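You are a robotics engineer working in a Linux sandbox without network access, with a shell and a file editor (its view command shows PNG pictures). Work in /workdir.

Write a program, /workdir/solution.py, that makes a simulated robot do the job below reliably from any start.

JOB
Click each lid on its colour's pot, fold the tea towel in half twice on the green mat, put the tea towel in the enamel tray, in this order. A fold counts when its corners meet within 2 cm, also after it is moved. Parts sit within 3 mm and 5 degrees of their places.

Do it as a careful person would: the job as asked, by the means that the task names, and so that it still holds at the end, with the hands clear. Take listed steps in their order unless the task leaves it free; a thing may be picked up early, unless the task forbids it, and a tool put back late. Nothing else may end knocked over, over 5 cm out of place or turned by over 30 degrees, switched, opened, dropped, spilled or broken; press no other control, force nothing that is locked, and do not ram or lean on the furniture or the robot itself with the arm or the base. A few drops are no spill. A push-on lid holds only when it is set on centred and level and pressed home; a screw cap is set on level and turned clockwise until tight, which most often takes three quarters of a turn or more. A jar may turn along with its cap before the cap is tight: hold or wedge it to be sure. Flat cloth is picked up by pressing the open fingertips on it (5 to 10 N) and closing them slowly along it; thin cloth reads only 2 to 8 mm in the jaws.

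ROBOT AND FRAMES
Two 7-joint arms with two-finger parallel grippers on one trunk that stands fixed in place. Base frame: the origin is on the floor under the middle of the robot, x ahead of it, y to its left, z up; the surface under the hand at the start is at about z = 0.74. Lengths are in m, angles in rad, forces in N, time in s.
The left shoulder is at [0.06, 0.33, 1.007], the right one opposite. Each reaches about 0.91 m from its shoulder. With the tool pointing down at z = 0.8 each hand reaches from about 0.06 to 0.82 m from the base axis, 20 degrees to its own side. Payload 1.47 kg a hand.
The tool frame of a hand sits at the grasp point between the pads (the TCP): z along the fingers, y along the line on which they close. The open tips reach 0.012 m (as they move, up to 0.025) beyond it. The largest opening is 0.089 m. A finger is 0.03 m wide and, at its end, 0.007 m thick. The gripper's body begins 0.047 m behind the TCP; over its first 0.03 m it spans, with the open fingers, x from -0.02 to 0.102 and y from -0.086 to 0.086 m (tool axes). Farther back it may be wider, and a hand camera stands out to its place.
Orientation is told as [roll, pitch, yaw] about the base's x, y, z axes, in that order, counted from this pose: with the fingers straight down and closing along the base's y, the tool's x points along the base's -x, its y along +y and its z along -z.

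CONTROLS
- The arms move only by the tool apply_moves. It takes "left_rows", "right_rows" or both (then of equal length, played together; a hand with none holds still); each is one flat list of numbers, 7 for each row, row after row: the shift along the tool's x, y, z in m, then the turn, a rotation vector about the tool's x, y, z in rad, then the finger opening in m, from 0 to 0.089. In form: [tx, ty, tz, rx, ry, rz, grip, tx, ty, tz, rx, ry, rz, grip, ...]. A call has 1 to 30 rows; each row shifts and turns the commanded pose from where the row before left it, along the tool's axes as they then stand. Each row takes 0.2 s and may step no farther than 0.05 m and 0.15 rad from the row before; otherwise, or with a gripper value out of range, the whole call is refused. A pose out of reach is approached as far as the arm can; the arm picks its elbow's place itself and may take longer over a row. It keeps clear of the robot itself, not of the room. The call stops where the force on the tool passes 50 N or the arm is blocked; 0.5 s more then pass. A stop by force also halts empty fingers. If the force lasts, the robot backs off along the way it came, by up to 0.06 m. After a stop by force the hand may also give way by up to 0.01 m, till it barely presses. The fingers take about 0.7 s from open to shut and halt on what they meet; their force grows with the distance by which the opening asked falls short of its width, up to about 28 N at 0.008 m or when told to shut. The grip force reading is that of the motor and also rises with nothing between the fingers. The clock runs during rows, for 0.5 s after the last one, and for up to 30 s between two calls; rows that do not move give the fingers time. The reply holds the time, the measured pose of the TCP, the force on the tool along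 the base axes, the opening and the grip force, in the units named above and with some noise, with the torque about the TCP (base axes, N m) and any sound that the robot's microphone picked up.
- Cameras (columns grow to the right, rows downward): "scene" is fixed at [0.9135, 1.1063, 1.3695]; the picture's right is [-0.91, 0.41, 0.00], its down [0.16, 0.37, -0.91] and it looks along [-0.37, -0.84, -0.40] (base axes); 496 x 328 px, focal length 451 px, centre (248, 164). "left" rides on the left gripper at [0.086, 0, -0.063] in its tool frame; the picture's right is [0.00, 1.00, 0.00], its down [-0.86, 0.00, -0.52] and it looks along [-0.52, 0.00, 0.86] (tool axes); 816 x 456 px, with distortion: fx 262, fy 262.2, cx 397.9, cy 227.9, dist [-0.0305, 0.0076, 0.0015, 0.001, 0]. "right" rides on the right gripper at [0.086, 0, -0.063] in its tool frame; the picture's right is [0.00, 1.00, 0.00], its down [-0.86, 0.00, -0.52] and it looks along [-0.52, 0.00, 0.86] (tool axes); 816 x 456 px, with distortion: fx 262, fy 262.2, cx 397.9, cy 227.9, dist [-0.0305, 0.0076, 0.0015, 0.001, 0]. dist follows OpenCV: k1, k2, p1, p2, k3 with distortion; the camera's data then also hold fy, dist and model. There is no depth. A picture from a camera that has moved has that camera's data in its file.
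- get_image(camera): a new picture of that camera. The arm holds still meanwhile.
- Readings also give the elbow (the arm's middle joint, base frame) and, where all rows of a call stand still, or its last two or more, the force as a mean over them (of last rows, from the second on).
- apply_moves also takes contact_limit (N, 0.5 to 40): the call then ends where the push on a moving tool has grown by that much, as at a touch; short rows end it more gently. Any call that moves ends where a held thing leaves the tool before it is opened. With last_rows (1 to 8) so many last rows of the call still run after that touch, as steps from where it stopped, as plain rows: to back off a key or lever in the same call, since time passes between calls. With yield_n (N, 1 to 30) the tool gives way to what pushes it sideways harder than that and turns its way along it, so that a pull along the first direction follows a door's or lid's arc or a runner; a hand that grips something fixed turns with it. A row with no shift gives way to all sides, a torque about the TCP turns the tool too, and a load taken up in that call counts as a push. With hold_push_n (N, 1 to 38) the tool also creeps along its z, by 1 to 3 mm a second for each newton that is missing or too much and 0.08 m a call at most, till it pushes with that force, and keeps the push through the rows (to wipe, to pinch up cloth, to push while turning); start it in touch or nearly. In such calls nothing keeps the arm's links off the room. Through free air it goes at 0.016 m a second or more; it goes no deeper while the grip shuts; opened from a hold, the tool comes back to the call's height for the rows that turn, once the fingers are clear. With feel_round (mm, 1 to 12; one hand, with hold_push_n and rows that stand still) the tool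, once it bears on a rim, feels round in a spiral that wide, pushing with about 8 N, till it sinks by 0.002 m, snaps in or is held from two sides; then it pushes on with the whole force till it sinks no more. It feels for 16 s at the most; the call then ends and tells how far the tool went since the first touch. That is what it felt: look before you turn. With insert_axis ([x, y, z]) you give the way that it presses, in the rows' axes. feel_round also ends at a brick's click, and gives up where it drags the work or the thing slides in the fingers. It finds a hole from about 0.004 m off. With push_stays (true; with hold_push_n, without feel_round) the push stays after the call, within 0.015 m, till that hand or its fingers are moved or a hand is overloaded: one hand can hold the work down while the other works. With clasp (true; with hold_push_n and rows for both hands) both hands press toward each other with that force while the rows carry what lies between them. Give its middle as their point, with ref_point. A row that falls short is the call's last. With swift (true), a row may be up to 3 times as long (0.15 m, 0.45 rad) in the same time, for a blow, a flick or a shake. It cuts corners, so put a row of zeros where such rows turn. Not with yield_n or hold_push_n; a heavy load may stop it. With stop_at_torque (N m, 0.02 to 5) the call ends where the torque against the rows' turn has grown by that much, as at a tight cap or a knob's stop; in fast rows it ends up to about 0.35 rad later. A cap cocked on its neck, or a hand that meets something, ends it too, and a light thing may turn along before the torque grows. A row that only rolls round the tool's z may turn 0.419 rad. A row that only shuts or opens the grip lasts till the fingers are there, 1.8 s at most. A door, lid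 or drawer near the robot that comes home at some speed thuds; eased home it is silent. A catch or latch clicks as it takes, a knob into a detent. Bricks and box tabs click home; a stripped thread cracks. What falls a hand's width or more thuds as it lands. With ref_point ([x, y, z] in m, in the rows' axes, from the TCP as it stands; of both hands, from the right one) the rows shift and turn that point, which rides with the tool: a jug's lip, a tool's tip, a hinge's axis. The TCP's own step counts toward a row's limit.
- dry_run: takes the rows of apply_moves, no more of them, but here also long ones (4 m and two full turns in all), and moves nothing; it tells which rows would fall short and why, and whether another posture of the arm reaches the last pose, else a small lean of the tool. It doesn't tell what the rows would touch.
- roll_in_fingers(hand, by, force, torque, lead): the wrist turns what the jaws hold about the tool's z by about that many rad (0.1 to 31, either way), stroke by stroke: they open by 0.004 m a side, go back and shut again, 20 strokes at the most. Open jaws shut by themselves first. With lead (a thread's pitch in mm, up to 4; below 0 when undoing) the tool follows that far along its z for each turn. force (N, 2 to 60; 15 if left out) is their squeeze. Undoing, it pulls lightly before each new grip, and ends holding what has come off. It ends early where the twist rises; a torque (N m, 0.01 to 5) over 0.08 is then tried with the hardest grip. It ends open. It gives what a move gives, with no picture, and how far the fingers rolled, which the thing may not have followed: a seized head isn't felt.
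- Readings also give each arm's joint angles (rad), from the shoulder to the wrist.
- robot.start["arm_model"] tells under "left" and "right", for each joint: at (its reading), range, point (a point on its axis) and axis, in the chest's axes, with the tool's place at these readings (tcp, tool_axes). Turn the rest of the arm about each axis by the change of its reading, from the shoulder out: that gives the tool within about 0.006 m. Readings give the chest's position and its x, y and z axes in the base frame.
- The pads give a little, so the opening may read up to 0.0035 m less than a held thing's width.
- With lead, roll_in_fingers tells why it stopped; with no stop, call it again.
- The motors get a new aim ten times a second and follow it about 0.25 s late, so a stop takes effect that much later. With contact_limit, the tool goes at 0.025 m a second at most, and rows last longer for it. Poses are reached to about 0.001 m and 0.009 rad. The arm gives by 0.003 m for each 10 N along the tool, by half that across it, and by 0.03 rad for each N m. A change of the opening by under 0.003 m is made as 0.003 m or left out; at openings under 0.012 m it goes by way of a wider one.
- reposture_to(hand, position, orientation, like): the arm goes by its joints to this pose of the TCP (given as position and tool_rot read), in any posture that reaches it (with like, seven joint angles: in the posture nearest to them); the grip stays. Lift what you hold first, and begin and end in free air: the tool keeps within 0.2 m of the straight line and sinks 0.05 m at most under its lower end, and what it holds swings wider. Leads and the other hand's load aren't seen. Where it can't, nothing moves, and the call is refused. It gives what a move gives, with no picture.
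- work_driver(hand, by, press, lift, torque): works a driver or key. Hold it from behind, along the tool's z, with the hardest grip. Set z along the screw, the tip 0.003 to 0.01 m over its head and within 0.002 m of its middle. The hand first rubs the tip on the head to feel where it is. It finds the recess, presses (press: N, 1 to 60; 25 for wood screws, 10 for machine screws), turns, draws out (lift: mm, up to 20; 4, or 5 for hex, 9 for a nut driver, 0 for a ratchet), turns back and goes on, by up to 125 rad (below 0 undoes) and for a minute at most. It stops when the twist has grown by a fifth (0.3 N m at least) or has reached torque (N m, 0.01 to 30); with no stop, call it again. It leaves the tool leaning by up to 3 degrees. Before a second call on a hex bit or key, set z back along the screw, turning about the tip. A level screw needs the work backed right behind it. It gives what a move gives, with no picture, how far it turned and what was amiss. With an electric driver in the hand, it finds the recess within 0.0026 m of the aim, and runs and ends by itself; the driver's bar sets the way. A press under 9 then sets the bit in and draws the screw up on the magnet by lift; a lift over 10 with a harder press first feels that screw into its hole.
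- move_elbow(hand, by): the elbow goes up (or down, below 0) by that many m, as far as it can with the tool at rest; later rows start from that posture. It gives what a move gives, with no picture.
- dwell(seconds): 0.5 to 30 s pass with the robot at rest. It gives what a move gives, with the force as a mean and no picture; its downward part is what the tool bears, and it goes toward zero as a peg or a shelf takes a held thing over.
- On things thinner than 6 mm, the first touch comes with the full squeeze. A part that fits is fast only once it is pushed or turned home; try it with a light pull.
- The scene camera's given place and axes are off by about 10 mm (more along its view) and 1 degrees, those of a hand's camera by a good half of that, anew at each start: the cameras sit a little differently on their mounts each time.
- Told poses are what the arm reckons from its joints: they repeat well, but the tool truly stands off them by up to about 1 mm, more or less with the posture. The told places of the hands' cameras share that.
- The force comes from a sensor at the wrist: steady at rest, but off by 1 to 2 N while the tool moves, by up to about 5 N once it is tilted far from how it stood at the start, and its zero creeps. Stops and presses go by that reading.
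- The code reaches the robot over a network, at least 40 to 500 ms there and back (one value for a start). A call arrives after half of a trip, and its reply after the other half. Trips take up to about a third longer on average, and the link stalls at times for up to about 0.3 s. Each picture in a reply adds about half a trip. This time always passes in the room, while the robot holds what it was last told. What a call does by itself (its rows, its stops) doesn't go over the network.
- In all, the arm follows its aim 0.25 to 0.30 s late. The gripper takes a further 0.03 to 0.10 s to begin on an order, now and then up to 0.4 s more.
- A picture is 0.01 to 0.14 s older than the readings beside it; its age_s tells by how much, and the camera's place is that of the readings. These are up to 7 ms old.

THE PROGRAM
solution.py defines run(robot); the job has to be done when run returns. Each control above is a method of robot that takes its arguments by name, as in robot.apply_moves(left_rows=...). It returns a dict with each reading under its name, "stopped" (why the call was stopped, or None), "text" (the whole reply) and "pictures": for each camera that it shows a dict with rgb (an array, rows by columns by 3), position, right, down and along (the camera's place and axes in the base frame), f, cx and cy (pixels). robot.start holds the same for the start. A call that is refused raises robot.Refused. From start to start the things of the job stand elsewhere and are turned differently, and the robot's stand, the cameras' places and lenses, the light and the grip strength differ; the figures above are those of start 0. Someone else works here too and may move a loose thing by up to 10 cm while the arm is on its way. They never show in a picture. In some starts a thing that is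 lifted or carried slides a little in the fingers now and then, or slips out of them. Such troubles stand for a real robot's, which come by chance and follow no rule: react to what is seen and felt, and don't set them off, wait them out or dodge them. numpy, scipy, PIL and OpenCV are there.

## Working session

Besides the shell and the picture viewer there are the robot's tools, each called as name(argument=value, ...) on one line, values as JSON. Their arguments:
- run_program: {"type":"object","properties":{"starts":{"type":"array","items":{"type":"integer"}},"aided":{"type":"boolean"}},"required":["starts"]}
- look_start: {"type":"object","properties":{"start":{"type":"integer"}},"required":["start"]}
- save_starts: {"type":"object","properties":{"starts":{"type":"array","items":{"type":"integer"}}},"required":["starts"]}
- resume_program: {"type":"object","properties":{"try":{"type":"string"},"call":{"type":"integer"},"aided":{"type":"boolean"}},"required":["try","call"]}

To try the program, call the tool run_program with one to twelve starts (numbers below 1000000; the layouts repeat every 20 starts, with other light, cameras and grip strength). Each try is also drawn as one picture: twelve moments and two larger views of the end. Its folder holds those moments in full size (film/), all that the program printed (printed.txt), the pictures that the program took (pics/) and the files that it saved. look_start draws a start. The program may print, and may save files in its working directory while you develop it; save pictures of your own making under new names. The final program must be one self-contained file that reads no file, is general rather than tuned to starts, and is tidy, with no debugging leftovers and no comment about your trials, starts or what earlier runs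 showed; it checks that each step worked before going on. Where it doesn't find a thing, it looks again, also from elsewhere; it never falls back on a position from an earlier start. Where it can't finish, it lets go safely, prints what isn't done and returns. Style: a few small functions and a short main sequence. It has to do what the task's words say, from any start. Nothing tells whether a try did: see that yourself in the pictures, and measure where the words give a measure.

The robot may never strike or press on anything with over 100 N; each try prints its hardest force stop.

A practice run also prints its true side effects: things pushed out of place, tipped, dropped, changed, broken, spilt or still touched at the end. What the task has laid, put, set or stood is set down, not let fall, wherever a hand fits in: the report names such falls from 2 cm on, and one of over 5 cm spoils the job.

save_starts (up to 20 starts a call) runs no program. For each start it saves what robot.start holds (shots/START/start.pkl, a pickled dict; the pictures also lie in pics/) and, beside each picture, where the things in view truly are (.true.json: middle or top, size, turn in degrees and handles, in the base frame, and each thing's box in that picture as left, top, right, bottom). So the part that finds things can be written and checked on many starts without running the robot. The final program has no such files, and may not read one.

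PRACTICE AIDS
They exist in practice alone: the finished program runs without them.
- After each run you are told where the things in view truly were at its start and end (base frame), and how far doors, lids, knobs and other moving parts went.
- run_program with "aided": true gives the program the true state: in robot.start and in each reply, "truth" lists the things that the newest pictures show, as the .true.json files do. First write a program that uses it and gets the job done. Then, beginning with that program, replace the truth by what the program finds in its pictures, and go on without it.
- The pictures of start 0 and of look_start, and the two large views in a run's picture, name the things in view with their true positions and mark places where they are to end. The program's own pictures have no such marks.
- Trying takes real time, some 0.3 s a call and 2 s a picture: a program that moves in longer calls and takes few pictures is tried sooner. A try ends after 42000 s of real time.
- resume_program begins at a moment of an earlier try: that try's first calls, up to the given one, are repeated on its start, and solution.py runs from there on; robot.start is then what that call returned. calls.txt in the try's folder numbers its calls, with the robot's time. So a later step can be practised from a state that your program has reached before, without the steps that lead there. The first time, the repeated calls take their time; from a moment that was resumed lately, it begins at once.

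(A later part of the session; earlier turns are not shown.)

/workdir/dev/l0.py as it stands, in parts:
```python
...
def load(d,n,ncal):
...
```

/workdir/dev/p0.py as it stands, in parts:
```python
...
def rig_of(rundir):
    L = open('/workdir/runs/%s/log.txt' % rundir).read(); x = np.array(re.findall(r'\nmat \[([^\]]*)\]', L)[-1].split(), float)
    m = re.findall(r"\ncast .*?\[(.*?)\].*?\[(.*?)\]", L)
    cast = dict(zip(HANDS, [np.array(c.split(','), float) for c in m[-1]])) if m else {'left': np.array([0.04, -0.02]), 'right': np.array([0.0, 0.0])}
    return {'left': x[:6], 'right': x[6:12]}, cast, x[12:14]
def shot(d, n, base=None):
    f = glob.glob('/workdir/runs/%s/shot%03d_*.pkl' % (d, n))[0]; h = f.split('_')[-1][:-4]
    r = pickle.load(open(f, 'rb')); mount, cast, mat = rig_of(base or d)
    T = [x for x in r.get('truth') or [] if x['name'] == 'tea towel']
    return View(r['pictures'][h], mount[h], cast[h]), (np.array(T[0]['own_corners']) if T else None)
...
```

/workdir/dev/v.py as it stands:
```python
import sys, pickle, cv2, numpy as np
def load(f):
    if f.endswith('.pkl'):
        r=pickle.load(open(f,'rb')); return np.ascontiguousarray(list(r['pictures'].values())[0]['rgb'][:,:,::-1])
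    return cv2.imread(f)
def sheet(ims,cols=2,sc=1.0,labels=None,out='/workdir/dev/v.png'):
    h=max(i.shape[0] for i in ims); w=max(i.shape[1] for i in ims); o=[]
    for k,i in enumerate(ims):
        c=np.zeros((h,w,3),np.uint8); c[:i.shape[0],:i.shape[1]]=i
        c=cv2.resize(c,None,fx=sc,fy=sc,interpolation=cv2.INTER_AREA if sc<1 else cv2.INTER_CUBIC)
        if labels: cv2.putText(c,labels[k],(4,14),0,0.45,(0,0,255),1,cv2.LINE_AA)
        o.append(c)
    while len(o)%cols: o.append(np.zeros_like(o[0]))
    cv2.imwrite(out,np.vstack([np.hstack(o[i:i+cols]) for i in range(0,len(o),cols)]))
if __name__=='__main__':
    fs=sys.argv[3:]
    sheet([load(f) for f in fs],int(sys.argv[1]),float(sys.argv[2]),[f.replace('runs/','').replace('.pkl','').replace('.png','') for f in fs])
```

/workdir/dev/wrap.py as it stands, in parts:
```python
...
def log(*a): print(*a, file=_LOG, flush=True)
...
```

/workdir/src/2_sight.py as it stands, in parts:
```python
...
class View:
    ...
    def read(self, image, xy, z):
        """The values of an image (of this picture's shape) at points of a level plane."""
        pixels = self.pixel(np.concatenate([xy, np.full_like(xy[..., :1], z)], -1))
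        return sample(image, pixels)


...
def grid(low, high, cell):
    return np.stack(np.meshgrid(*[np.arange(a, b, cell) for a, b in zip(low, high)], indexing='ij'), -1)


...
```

View /workdir/dev/v.png

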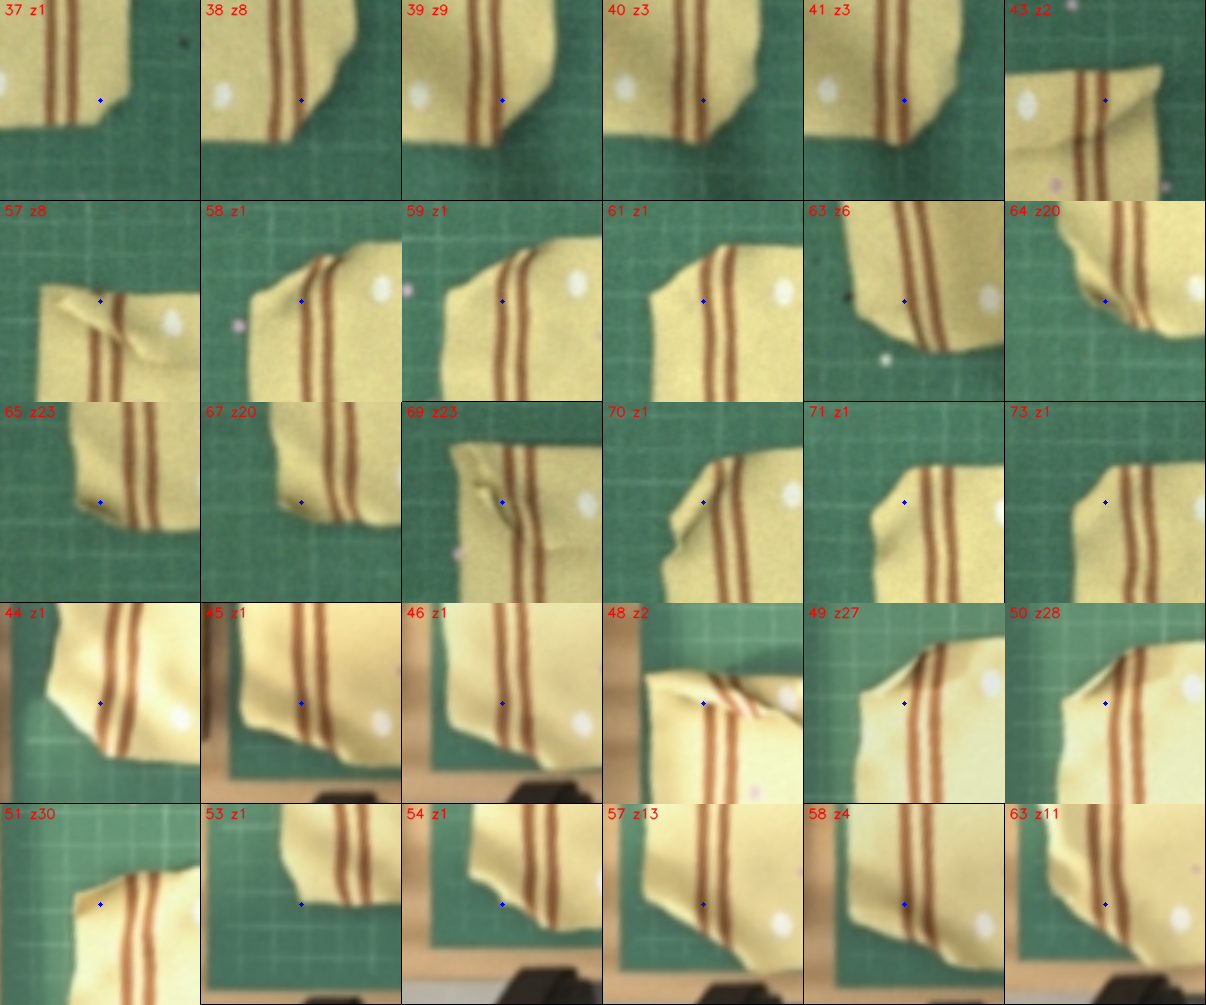

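```bash
cd /workdir; cat > /tmp/a.py <<'E'
import re,numpy as np
for s in (141,142,143,145,147,148,151,154,157):
    L=open('runs/076_start%d/log.txt'%s).read().split('\n')
    i=[k for k,l in enumerate(L) if l.startswith('> fold_first')][-1]
    S=[(k,np.array(eval(re.search(r'shot\d+_\w+ (\[\[.*\]\])',l).group(1)))) for k,l in enumerate(L) if re.search(r'shot\d+_\w+ (\[\[.*\]\])',l)]
    pre=[c for k,c in S if k<i]; post=[c for k,c in S if k>i]; C=pre[-1]; m=C.mean(0)
    names=[('F' if c[0]>m[0] else 'N')+('L' if c[1]>m[1] else 'R') for c in C]; o=[names.index(n) for n in('FL','NL','NR','FR')]
    z=lambda c:np.round((c[o,2]-.74)*1e3).astype(int).tolist()
    print(s,'FL NL NR FR: before smooth',z(pre[-2]),'flat',z(C),'strip',z(post[0]),'edge',z(post[1]),'packet',z(post[2]),'tray',z(post[-1]-[0,0,.013]))
E
python3 /tmp/a.py; for s in 149 154; do grep -n -B3 -A2 -E "stopped" runs/076_start$s/log.txt | grep -B3 -A2 -E "stopped.*(50|passe|block)" | grep -v shot | sed -E 's/real [0-9]+ //' | cut -c1-360 | head -8; echo; done
```

```text
141 FL NL NR FR: before smooth [7, 1, 1, 2] flat [8, 1, 1, 2] strip [1, 3, 4, 2] edge [1, 3, -6, -12] packet [1, 4, 11, 12] tray [1, 4, 7, 6]
142 FL NL NR FR: before smooth [16, 1, 1, 5] flat [18, 1, 1, 3] strip [1, 1, 2, 1] edge [1, 1, -2, -8] packet [1, 1, 13, 19] tray [1, 2, 7, 13]
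143 FL NL NR FR: before smooth [5, 1, 1, 6] flat [3, 1, 1, 1] strip [1, 2, 2, 3] edge [1, 2, -5, -6] packet [1, 2, 13, 20] tray [1, 1, 10, 11]
145 FL NL NR FR: before smooth [15, 1, 20, 13] flat [17, 1, 1, 6] strip [1, 5, 2, 1] edge [1, 5, 5, -11] packet [1, 1, 22, 26] tray [1, 1, 14, 14]
147 FL NL NR FR: before smooth [20, 1, 5, 1] flat [11, 1, 5, 1] strip [4, 6, 7, 1] edge [4, 6, 0, -10] packet [4, 5, 7, 13] tray [4, 5, 6, 10]
148 FL NL NR FR: before smooth [8, 1, 1, 11] flat [4, 1, 1, 6] strip [1, 3, 9, 1] edge [1, 3, 1, -9] packet [1, 4, 6, 14] tray [1, 3, 4, 15]
151 FL NL NR FR: before smooth [7, 1, 1, 17] flat [1, 1, 1, 9] strip [1, 2, 1, 1] edge [1, 3, -2, -1] packet [1, 3, 13, 23] tray [1, 3, 13, 23]
154 FL NL NR FR: before smooth [6, 1, 1, 16] flat [6, 1, 1, 16] strip [1, 1, 1, 1] edge [1, 1, -9, -12] packet [1, 3, 17, 27] tray [1, 2, 8, 18]
157 FL NL NR FR: before smooth [8, 1, 1, 1] flat [5, 1, 1, 1] strip [1, 4, 6, 5] edge [1, 4, 0, 0] packet [1, 4, 10, 11] tray [1, 4, 10, 10]
265-  #174 t=296.1 l [0.3726, -0.134, 0.7669] [0.02, -0.01, -1.99] F[2.4, -3.2, 6.0] gap 0.0056 5.7 r [0.5091, -0.5025, 0.7662] [-0.0, 0.0, 2.75] F[-1.7, 2.5, 7.0] gap 0.0044 3.2 {'hold_push_n': 7}  D[250, 141, 396, 397, 485, 386] Z[13, 5, 0, 1]
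266-< pinch_tips True
267-> lay_out 0.2830, 0.0100, 1
268:  #175 t=297.3 l [0.3702, -0.1312, 0.825] [-0.01, 0.01, -1.99] F[-0.2, 1.0, 0.0] gap 0.0024 28.2 r [0.5083, -0.5032, 0.8282] [0.0, 0.0, 2.75] F[-0.1, 0.4, 0.2] gap 0.0000 22.8  stopped in row 3 (right hand): the held thing left the tool; the commanded pose is now the measured one D[245, 163, 394, 401, 504, 374] Z[13, 5, 1, 57]
269-< lay_out False
270-  #176 t=299.6 l [0.4706, -0.2002, 0.7854] [-0.0, 0.0, -1.99] F[-0.5, 0.4, 0.0] gap 0.0024 27.9   D[212, 163, 394, 313, 504, 254] Z[13, 5, 1, 17]
--
305-< best_pair {left: (490, [0.5975, 0.0054], [-0.4139, -0.9103], 0.8963, 0.0241, [-0.737, -0.6759]), right: (214, [0.5808, -0.5102], [-0.0203, 0.9998], 0.6369, 0.5933, [-0.6276, 0.7785])}

214-< pinch_tips True
215-> lay_out 0.2830, 0.0100, 1
216-  #141 t=225.0 l [0.5693, 0.0585, 1.1071] [0.01, -0.0, 1.22] F[0.0, -0.2, -0.5] gap 0.0019 22.4 r [0.5693, -0.354, 1.1072] [0.01, -0.01, 2.46] F[0.2, 0.1, -1.0] gap 0.0034 23.2   D[312, 229, 383, 392, 178, 456] Z[95, 340, 150, 364]
217:  #142 t=228.2 r [0.5697, -0.4066, 1.1079] [0.0, -0.01, 2.46] F[0.1, 1.8, -0.3] gap 0.0034 23.3 {'contact_limit': 2} stopped in row 13 (right hand): the force on the tool changed by as much as was asked; the commanded pose now lies on the row's line, as far along as the tool got D[308, 222, 382, 389, 166, 507] Z[124, 340, 186, 365]
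218-  #143 t=231.8 l [0.7411, 0.0797, 0.7747] [-0.08, 0.0, 1.22] F[-0.3, -1.8, 0.8] gap 0.0019 22.6 r [0.7466, -0.3751, 0.7778] [-0.01, 0.01, 2.47] F[0.2, 1.6, 0.8] gap 0.0034 22.5   D[297, 213, 373, 379, 170, 478] Z[1, 10, 1, 17]
219-  #144 t=233.4 l [0.7412, 0.0815, 0.7743] [-0.08, 0.0, 1.23] F[-0.2, 0.0, 0.6] gap 0.0281 0.0 r [0.7461, -0.3754, 0.7758] [-0.01, 0.01, 2.47] F[-0.2, 0.0, -0.3] gap 0.0281 0.1   D[297, 197, 358, 385, 166, 499] Z[1, 1, 1, 19]
--
374-< pinch_tips True
```

```bash
cd /workdir; cat > /tmp/a.py <<'E'
import re,glob,numpy as np
for d in sorted(glob.glob('runs/076*')+glob.glob('runs/067*')):
    L=open(d+'/log.txt').read().split('\n'); out=[]; act=''
    for l in L:
        if l.startswith('> fold_first'): break
        if l.startswith('> lay_out'): act+='L'+l.split()[-1]
        if l.startswith('> smooth '): act+='S'
        if l.startswith('> drag'): act+='D'
        m=re.search(r'shot\d+_right (\[\[.*\]\]) open (\S+)',l)
        if m:
            if float(m.group(2))>0.93 and act:
                C=np.array(eval(m.group(1))); far=C[:,0]>C[:,0].mean()
                sides=[np.linalg.norm((C[i]-C[(i+1)%4])[:2]) for i in range(4)]
                short=[int(1e3*(0.7465-sides[i]-sides[i-1])) for i in range(4)]
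                out.append(act+':'+' '.join('%s%d/%d'%('F' if far[i] else 'n',1e3*(C[i,2]-.74),short[i]) for i in range(4)))
            act=''
    print(d[-3:],' | '.join(out)[:900])
E
python3 /tmp/a.py; for s in 149 154; do grep -n "stopped" runs/076_start$s/log.txt | grep -v "as was asked\|left the tool" | cut -c1-420; done; python3 - <<'E'
import pickle
s=pickle.load(open('/workdir/shots/17/start.pkl','rb'))
print([j['range'] for j in s['arm_model']['right']['joints']] if 'joints' in s['arm_model']['right'] else s['arm_model']['right'].keys())
E
cat dev/reach.py
```

```text
121 L-1:F10/27 F1/18 n1/24 n9/33
125 L-1:F10/35 F1/46 n1/72 n7/60
126 
127 L-1:F10/6 F3/10 n1/17 n1/14
129 L-1:F1/17 F20/28 n1/29 n20/18
134 
140 L-1:F3/21 F1/11 n1/40 n1/51 | L-1:F3/29 F1/8 n1/21 n1/41 | L-1:F3/49 F1/15 n1/40 n1/74 | L-1:n1/101 n15/41 F17/54 F5/114 | L-1:n4/116 n14/59 F19/54 F5/111 | L-1:n9/139 n1/73 F18/49 F5/114 | L1:n1/49 n8/24 F28/56 F6/81 | L-1:n1/54 n1/42 F19/41 F6/53 | L-1:n1/56 n4/42 F19/40 F6/54 | L-1:n1/61 n1/51 F18/43 F6/53 | L-1:n1/62 n5/46 F20/40 F6/56 | SS:n1/29 n8/7 F15/25 F11/47 | SS:n1/40 n7/10 F16/26 F20/56 | SS:n1/45 n7/10 F16/27 F21/62 | L-1:F16/62 F22/28 n1/45 n3/79 | L-1:F16/56 F21/28 n1/52 n12/79 | L-1:F14/61 F21/26 n1/51 n13/86 | L-1:F15/68 F20/30 n1/60 n11/99
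141 L-1:F7/24 F2/9 n1/27 n1/42 | SS:F8/11 F2/3 n1/-3 n1/3
142 L-1:F10/29 F1/4 n1/25 n1/50 | SS:F6/15 F2/-4 n1/9 n1/29 | S:F6/13 F2/-6 n1/11 n1/31 | S:F6/13 F2/-6 n1/10 n1/30 | L-1:n1/24 n1/14 F5/30 F16/39 | SS:n1/6 n1/-1 F3/5 F18/12
143 L-1:F5/8 F6/43 n1/46 n1/11 | SS:F3/-2 F1/20 n1/23 n1/0
145 L1:F13/44 F15/52 n1/43 n20/35 | SS:F6/14 F17/21 n1/14 n1/8
146 L-1:n1/76 n8/61 F13/64 F26/79 | SS:n1/53 n9/67 F13/68 F17/54 | SS:n1/38 n3/66 F13/49 F10/22 | S:n1/39 n3/64 F12/46 F10/21 | L-1:F1/56 F1/57 n5/64 n16/63 | SS:F1/45 F1/66 n5/47 n16/26 | S:F1/40 F1/60 n4/43 n17/24 | S:F1/39 F1/60 n5/44 n17/23 | L-1:n8/48 n20/52 F1/45 F4/41 | SS:n5/14 n23/28 F1/21 F1/7 | SS:n5/14 n22/26 F1/23 F1/11 | SS:n5/16 n20/26 F1/20 F1/11 | L-1:F1/42 F1/55 n4/50 n7/37 | SS:F1/25 F1/41 n5/24 n9/8 | S:F1/26 F1/41 n5/23 n9/8 | S:F1/27 F1/41 n5/22 n9/8
147 L1:F1/23 F20/29 n1/13 n5/7 | SS:F1/3 F11/3 n1/-3 n5/-3
148 L-1:F8/21 F11/23 n1/6 n1/4 | SS:F4/6 F6/6 n1/-4 n1/-4
149 L-1:n1/33 n1/77 F1/54 F1/9 | SS:n1/25 n1/70 F1/47 F1/3 | L-1:F4/39 F27/75 n16/74 n1/38 | L-1:F4/39 F28/64 n18/63 n1/38 | SS:F1/18 F30/39 n9/23 n1/2 | L-1:n4/21 n1/31 F1/27 F3/16 | L-1:n7/30 n1/54 F1/43 F3/19 | L-1:n17/61 n1/89 F1/54 F3/26 | L-1:n13/42 n13/76 F1/52 F3/18 | L-1:n15/42 n4/77 F1/52 F4/17 | L-1:n17/54 n1/88 F1/52 F4/18 | L-1:n18/48 n9/73 F1/44 F4/19 | L-1:n14/46 n10/76 F1/47 F4/17 | L-1:n4/48 n12/88 F1/60 F4/20 | L-1:n4/54 n11/85 F1/52 F3/21
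151 L-1:F13/23 F1/69 n1/78 n4/31 | SS:F8/1 F1/58 n1/63 n1/6 | S:F8/1 F1/57 n1/64 n1/8 | S:F8/1 F1/57 n1/65 n1/9 | L-1:n1/18 n1/57 F2/51 F14/11 | SS:n1/13 n1/48 F2/44 F4/9 | S:n1/17 n1/61 F2/45 F3/1 | L1:F12/41 F6/130 n1/98 n1/10 | L-1:F7/17 F17/23 n1/26 n1/20 | SS:F1/4 F9/4 n1/1 n1/1
154 L-1:n1/42 n1/62 F13/51 F17/32 | SS:n1/23 n1/54 F11/39 F6/8 | S:n1/27 n1/60 F10/40 F6/7 | S:n1/29 n1/59 F10/37 F7/6 | L1:F10/37 F22/61 n1/43 n1/19 | SS:F6/11 F16/13 n1/6 n1/4 | S:F6/11 F16/13 n1/8 n1/5 | S:F6/9 F16/13 n1/6 n1/2
157 L1:F13/54 F9/132 n1/83 n1/4 | L-1:F8/20 F1/16 n1/22 n1/26 | SS:F5/2 F1/1 n1/-4 n1/-3
308:  #201 t=364.3 real 5 l [0.5879, -0.0172, 0.7731] [-0.01, 0.0, 2.72] F[0.3, 0.5, 1.8] gap 0.0452 0.5 r [0.5796, -0.4858, 0.7712] [-0.0, -0.0, -3.12] F[-0.1, 0.7, 0.2] gap 0.0452 0.1  stopped in row 2 (left hand): the force on the tool passed its limit at 52 N (the readings are from after the stop); the commanded pose is now the measured one D[221, 201, 391, 378, 513, 202] Z[1, 22, 15, 1]
517:  #338 t=734.8 real 3 l [0.6433, 0.1089, 0.7732] [-0.0, 0.0, 2.84] F[-0.1, 0.4, 1.2] gap 0.0448 0.2 r [0.743, -0.2641, 0.7665] [-0.0, -0.01, -2.4] F[-0.4, 0.1, 0.8] gap 0.0437 0.1  stopped in row 3 (right hand): the force on the tool passed its limit at 50 N (the readings are from after the stop); the commanded pose is now the measured one D[204, 257, 403, 361, 513, 361] Z[13, 14, 1, 1]
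dict_keys(['at', 'range', 'point', 'axis', 'slides', 'tcp', 'tool_axes'])
exec(open('/workdir/dev/p0.py').read())
import kin, inspect
class FR(Rig):
    def __init__(s, mat):
        s.mat = np.array(mat); s.edge = mat[1] - 0.35; s.grip = dict(left=OPEN, right=OPEN); s.P = {h: parked(h) for h in HANDS}; s.q = dict(left=None, right=None); s.rep = {}; s.last = {'stopped': None}
    def pose(s, h): return s.P[h].copy()
    def holds(s, *h): return True
    def view(s, h): return None
    def play(s, rows, **kw): return True
    def go(s, ways, grip=None, **kw):
        who = inspect.stack()[1].function
        for h, poses in ways.items():
            for k, p in enumerate(poses):
                s.P[h] = np.array(p); R = tool_axes(p[3], p[4:]); axis = R[:, 2]
                w = np.r_[from_shoulder(h, p), p[2] - 1.007] - 0.247 * axis
                r = np.hypot(norm(np.cross(w, axis)) - 0.076, w @ axis)
                q, e = kin.ik(h, p[:3], R, s.q[h], it=40)
                if e > 0.002: q, e = kin.ik(h, p[:3], R, None, it=120)
                s.q[h] = q
                q7 = SIDE[h] * (p[3] - heading(w[:2])) - PI
                if e > 0.002 or r > 0.625 or abs(q7) > 2.7: print('   ', who, h, k, p.round(2), 'r %.3f e %.3f q7 %.2f' % (r, e, q7), q.round(1))
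        return True
find_tray = lambda v: None
for mat in ((0.5,-0.22),(0.6,-0.22),(0.5,-0.27),(0.55,-0.17),(0.5,-0.12),(0.65,-0.17),(0.6,-0.32),(0.55,-0.12),(0.75,-0.17),(0.45,-0.22)):
    print(mat); rig = FR(mat)
    rig.go({'right': [camera_over(rig.mat + [-0.12, -0.35], 0.25, -PI), camera_over(np.add(work_spot(rig), [SHORT / 4 - 0.02, 0]), 0.3, -PI)]})
    x = max(rig.mat[0] - 0.14, 0.42); strip = Box(np.array([x, rig.edge - OVERHANG + LONG / 2]), LEFTWARD, LONG, SHORT / 2)
    slide(rig, np.add(work_spot(rig), [SHORT / 4, -0.13]), strip.middle - [0, 0.13], 0)
    rig.go({'right': [touching('right', strip.middle - [0, 0.13], TABLE + 0.022, -PI / 2), camera_over(strip.middle - [0.02, 0], 0.3, -PI)]})
    take_overhang(rig, x - 0.015); turn_over_end(rig, strip, np.array([x - 0.015, rig.edge - 0.004]))
    px = max(rig.mat[0] - 0.09, 0.47); aim = np.array([px, rig.edge - OVERHANG + 0.08])
    slide(rig, strip.middle + [0, 0.108], aim, PI / 2)
    rig.go({'right': [touching('right', aim, TABLE + 0.022, -PI / 2), camera_over(aim - [0.02, 0], 0.3, -PI)]})
    rig.go({'left': [camera_over(rig.mat + s, 0.34, PI, 0.45) for s in ((0, 0.49), (0.06, 0.56))]})
    take_overhang(rig, px - 0.085); hand_over(rig, px - 0.085)
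    lower_into(rig, Box(rig.mat + [0.05, 0.49], LEFTWARD, 0.3, 0.235))
```

```bash
cd /workdir; cp -r src dev/src_076; python3 - <<'E'
import pickle
s=pickle.load(open('/workdir/shots/17/start.pkl','rb'))
print(s['arm_model']['right']['range'])
E
cat > /tmp/a.py <<'E'
exec(open('/workdir/dev/p0.py').read())
# raw colours of bright pixels on tray, wood and towel
for d in sorted(glob.glob('runs/076*')):
    d=d[5:]; mount,cast,mat=rig_of(d); out=[]
    fs=sorted(glob.glob('runs/%s/shot*'%d))
    for f in fs[2:9]+fs[-3:]:
        n=int(f.split('shot')[1][:3]); v,C=shot(d,n)
        s=cv2.GaussianBlur(v.rgb.astype(np.float32),(0,0),0.8)
        w=(s[...,1]>232)&(s[...,2]<0.91*s[...,1])&(s[...,0]<1.04*s[...,1])
        cells=grid(mat+[0.05-0.1,0.49-0.14],mat+[0.05+0.1,0.49+0.14],0.004)
        wood=grid(mat+[-0.25,-0.345],mat+[0.25,-0.325],0.004)
        out.append('%d/%d/%d'%(100*v.read(w,cells,0.753).mean(),100*v.read(w,wood,0.74).mean(),w.sum()/100))
    print(d,cast['left'],cast['right'],' '.join(out))
E
python3 /tmp/a.py
```

```text
[[-3.05433, 3.05433], [-2.02458, 2.05949], [-3.05433, 3.05433], [-0.05236, 3.15905], [-3.05433, 3.05433], [-1.65806, 3.10669], [-3.05433, 3.05433]]
076_start140 [ 0.04 -0.05] [ 0.04 -0.03] 0/0/15 0/0/0 0/0/13 0/0/0 0/0/0 0/0/0 0/0/52 0/0/107 0/0/114 0/0/129
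076_start141 [ 0.03 -0.01] [ 0.04 -0.04] 0/0/0 0/0/0 0/0/0 0/0/0 0/0/0 0/0/0 0/0/0 0/0/0 0/0/0 0/0/0
076_start142 [-0.07  0.05] [ 0.04 -0.03] 0/0/0 0/0/0 0/0/0 0/0/0 0/0/0 0/0/0 0/0/0 0/0/0 0/0/0 0/0/0
076_start143 [ 0.01 -0.02] [ 0.03 -0.01] 0/0/0 0/0/0 0/0/0 0/0/0 0/0/0 0/0/0 0/0/16 0/0/0 0/0/1 0/0/0
076_start145 [-0.    0.02] [-0.02  0.02] 0/0/32 0/0/0 0/0/0 0/0/0 0/0/0 0/0/0 0/0/2 0/0/0 0/0/2 33/0/143
076_start146 [ 0.03 -0.07] [-0.02 -0.05] 0/0/5 0/0/0 0/0/1 0/0/3 0/0/0 0/0/0 0/0/6 0/0/9 0/0/13 0/0/11
076_start147 [-0.03  0.07] [-0.    0.08] 0/0/0 0/0/0 0/0/0 0/0/0 0/0/0 0/0/0 0/0/0 0/0/0 0/0/0 0/0/0
076_start148 [ 0.02 -0.04] [-0.01 -0.03] 0/0/24 0/0/0 0/0/118 0/0/8 0/0/20 0/0/0 0/0/34 0/0/184 0/0/86 0/0/105
076_start149 [ 0.05 -0.02] [ 0.04 -0.04] 0/0/2 0/0/0 0/0/0 0/0/0 0/0/0 0/0/0 0/0/0 0/0/144 0/0/0 0/0/124
076_start151 [-0.02  0.01] [ 0.04 -0.06] 0/0/0 0/0/0 0/0/0 0/0/0 0/0/0 0/0/0 0/0/0 0/0/0 0/0/0 0/0/0
076_start154 [ 0.    0.01] [ 0.01 -0.01] 0/0/0 0/0/0 0/0/0 0/0/0 0/0/0 0/0/0 0/0/0 0/0/0 0/0/0 0/0/0
076_start157 [ 0.07 -0.05] [ 0.06 -0.05] 0/0/0 0/0/0 0/0/0 0/0/0 0/0/0 0/0/0 0/0/0 0/0/0 0/0/0 0/0/0
```

```bash
cd /workdir; wc -l src/*.py; ls dev; cat src/0_head.py src/1_*.py
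```

```text
   47 src/0_head.py
  132 src/1_arms.py
  165 src/2_sight.py
  115 src/3_round_sight.py
  148 src/4_towel_sight.py
  171 src/5_lids.py
  208 src/6_towel.py
  202 src/7_folding.py
   14 src/8_main.py
 1202 total
boot.py
build.sh
cal0.py
crop.py
dsum.py
e1.py
e10.py
e2.py
e3.py
e4.py
e5.py
e6.py
e7.py
e8.py
e9.py
e_base.py
ed.py
fake.py
full.sh
k1.py
kin.py
l0.py
l1.py
l2.py
l3.py
l4.py
l5.py
l6.py
l7.py
last.sh
lg.sh
lib0.py
lib1.py
lib2.py
lidsum.py
m_a.py
m_left.png
m_lids.py
m_right.png
m_scene.png
m_towel.py
mk.sh
mont.py
p0.py
reach.py
rounds.py
sh.sh
sl.py
src_017
src_058
src_066
src_073
src_074pre
src_076
sum.sh
swap.py
t_cal.py
t_col.py
t_lid.py
t_pack.py
t_pair.py
t_tow.py
t_tow2.py
t_z.py
t_zoom.py
v.png
v.py
v1.png
v2.png
var1.py
vis.py
vis2.py
vis3.py
wrap.py
x1.py
x3.py
x3_base.py
x4.py
x5.py
x_base.py
xmk.sh
y1.py
y_var.py
"""Clicks the lids on their pots, folds the tea towel twice on the mat and lays it in the tray."""
from collections import namedtuple

import cv2
import numpy as np
from numpy.linalg import norm
from scipy.optimize import least_squares, linear_sum_assignment
from scipy.spatial.transform import Rotation as Rot

PI = np.pi
TABLE = 0.74
MAT_HALF = np.array([0.25, 0.32])
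SIDE = {'left': 1, 'right': -1}
HANDS = tuple(SIDE)
OPEN = 0.089
LEFTWARD = np.array([0.0, 1.0])


class Unfinished(Exception):
    """A step that could not be done."""


def unit(v):
    v = np.asarray(v, float)
    return v / np.maximum(norm(v, axis=-1, keepdims=True), 1e-9)


def heading(v):
    return np.arctan2(v[1], v[0])


def towards(angle):
    return np.array([np.cos(angle), np.sin(angle)])


def across(v):
    return np.array([-v[1], v[0]])


def frame(along):
    return np.c_[along, across(along)]


def bell(error, width):
    return np.exp(-(error / width) ** 2)


# ---------------------------------------------------------------- arms
# A pose is [x, y, z, yaw, lean x, lean y]; the lean swings the fingertips out from straight down.

def tool_axes(yaw, lean):
    turn = Rot.from_rotvec([lean[1], -lean[0], 0]) * Rot.from_rotvec([0, 0, yaw])
    return turn.as_matrix() @ np.diag([-1.0, 1.0, -1.0])


def from_shoulder(hand, xy):
    return np.asarray(xy[:2]) - [0.06, 0.33 * SIDE[hand]]


def needed_lean(hand, xy, z, way=None):
    """The least lean, outward or else along the line 'way', with which the hand reaches this point."""
    out = from_shoulder(hand, xy)
    way = unit(out) if way is None or abs(way @ unit(out)) < 0.4 else way * np.sign(way @ out)
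    for lean in np.arange(0, 1.5, 0.02):
        axis = np.r_[way * np.sin(lean), -np.cos(lean)]
        wrist = np.r_[out, z - 1.007] - 0.247 * axis
        if np.hypot(norm(np.cross(wrist, axis)) - 0.076, wrist @ axis) < 0.635:
            break
    return way * lean


def at(hand, xy, z, yaw, lean=None):
    """The pose whose fingertips stand where those of an upright tool at (xy, z) would."""
    lean = needed_lean(hand, xy, z) if lean is None else lean
    return np.r_[np.r_[xy[:2], z] - 0.024 * (tool_axes(yaw, lean)[:, 2] + [0, 0, 1]), yaw, lean]


def touching(hand, xy, z, yaw, onward=(0, 0)):
    """Like 'at', but with both fingertips level and their lowest edges on the spot, even farther onward."""
    lean = needed_lean(hand, xy + onward, z, towards(yaw))
    edge = 0.015 * lean / max(norm(lean), 0.1)
    return at(hand, xy + edge, z + 0.015 * np.sin(norm(lean)), yaw, lean)


def fingertips(point, yaw, lean, gap=0.005):
    """The pose that has the middle between the fingertips at this point."""
    return np.r_[point - (0.024 - 0.0115 * (gap / 0.085) ** 3) * tool_axes(yaw, lean)[:, 2], yaw, lean]


def camera_over(xy, height, yaw, tip=0.35):
    """The pose that puts the hand's camera that high above a point of the table."""
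    lean = -towards(yaw) * tip
    return np.r_[np.r_[xy, TABLE + height] - tool_axes(yaw, lean) @ [0.086, 0, -0.063], yaw, lean]


def parked(hand):
    return at(hand, (0.35, 0.47 * SIDE[hand]), 1.05, SIDE[hand] * PI)


def yaw_closing_along(hand, angle, xy, later_turn=0.0):
    """The yaw that closes the jaws along this angle and leaves the wrist most room."""
    easiest = heading(from_shoulder(hand, xy)) / 2 + SIDE[hand] * PI - later_turn / 2
    return easiest + (angle - easiest) % PI - PI / 2


def row(a, b, grip):
    first, second = tool_axes(a[3], a[4:]), tool_axes(b[3], b[4:])
    return [*(first.T @ (b[:3] - a[:3])), *Rot.from_matrix(first.T @ second).as_rotvec(), grip]


class Rig:
    """The robot, its latest readings and what is known of the cameras and the table."""

    def __init__(self, robot):
        self.robot, self.last = robot, robot.start
        self.grip = {hand: OPEN for hand in HANDS}
        self.mount = {hand: np.zeros(6) for hand in HANDS}
        self.cast = {hand: np.zeros(2) for hand in HANDS}
        self.mat = None         # its middle
        self.edge = None        # the y of the table's right edge
        self.snaps = 0          # how many the microphone has picked up
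        self.free_edge = -1     # the towel's edge that was laid down first: -1 near, 1 far

    def pose(self, hand):
        turn = Rot.from_euler('xyz', self.last[hand + '_tool_rot'])
        place, along = self.last[hand + '_position'], turn.apply([0, 0, -1])
        lean = unit(along[:2]) * np.arctan2(norm(along[:2]), -along[2])
        yaw = heading((Rot.from_rotvec([-lean[1], lean[0], 0]) * turn).apply([1, 0, 0]))
        wrist = heading(from_shoulder(hand, place)) + SIDE[hand] * (PI + self.last[hand + '_joint angles'][6])
        return np.r_[place, yaw + 2 * PI * np.round((wrist - yaw) / (2 * PI)), lean]

    def nudged(self, hand, x=0.0, y=0.0, z=0.0):
        """The pose that has the fingertips so far from where they are."""
        pose = self.pose(hand)
        place = pose[:3] + 0.024 * (tool_axes(pose[3], pose[4:])[:, 2] + [0, 0, 1]) + [x, y, z]
        return at(hand, place, place[2], pose[3])

    def gap(self, hand):
        return self.last[hand + '_finger_gap']

    def holds(self, *hands):
        return all(self.grip[hand] < 0.01 and 0.0004 < self.gap(hand) < 0.018 for hand in hands)

    def play(self, rows, **options):
        """Plays rows for one or both hands; tells whether all of them ran."""
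        for k in range(0, max(map(len, rows.values())), 30):
            flat = {hand + '_rows': np.ravel(rows[hand][k:k + 30]).tolist() for hand in rows}
            self.last = self.robot.apply_moves(**flat, **options)
            self.snaps += 'snap' in self.last['text'].partition('heard:')[2]
            if self.last['stopped'] or 'out of reach' in self.last['text']:
                return False
        return True

    def go(self, ways, grip=None, step=0.048, swift=False, **options):
        """Moves hands through poses ({hand: [pose, ...]}), in step with each other."""
        stride, turn = (0.12, 0.38) if swift else (step, 0.138)
        if grip is not None:
            self.grip.update(dict.fromkeys(ways, grip))
        paths = {hand: [self.pose(hand)] for hand in ways}
        for aims in zip(*ways.values()):
            legs = [aim - paths[hand][-1] for hand, aim in zip(ways, aims)]
            count = int(max(max(norm(leg[:3]) / stride, norm(leg[3:]) / turn) for leg in legs)) + 1
            for hand, aim in zip(ways, aims):
                paths[hand] += list(np.linspace(paths[hand][-1], aim, count + 1)[1:])
        rows = {hand: [row(a, b, self.grip[hand]) for a, b in zip(path, path[1:])] for hand, path in paths.items()}
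        done = self.play(rows, **options, **({'swift': True} if swift else {}))
        if 'left the tool' in (self.last['stopped'] or '') and swift:     # open fingers came off what they pressed
            passed = np.argmin(sum(norm(np.array(paths[hand]) - self.pose(hand), axis=1) for hand in ways))
            return self.go({hand: path[passed + 1:] or path[-1:] for hand, path in paths.items()}, swift=True)
        return done

    def fingers(self, hands, gaps):
        self.grip.update(dict.fromkeys(hands, gaps[-1]))
        return self.play({hand: [[0] * 6 + [gap] for gap in gaps] for hand in hands})

    def view(self, hand):
        return View(self.robot.get_image(camera=hand)['pictures'][hand], self.mount[hand], self.cast[hand])
```

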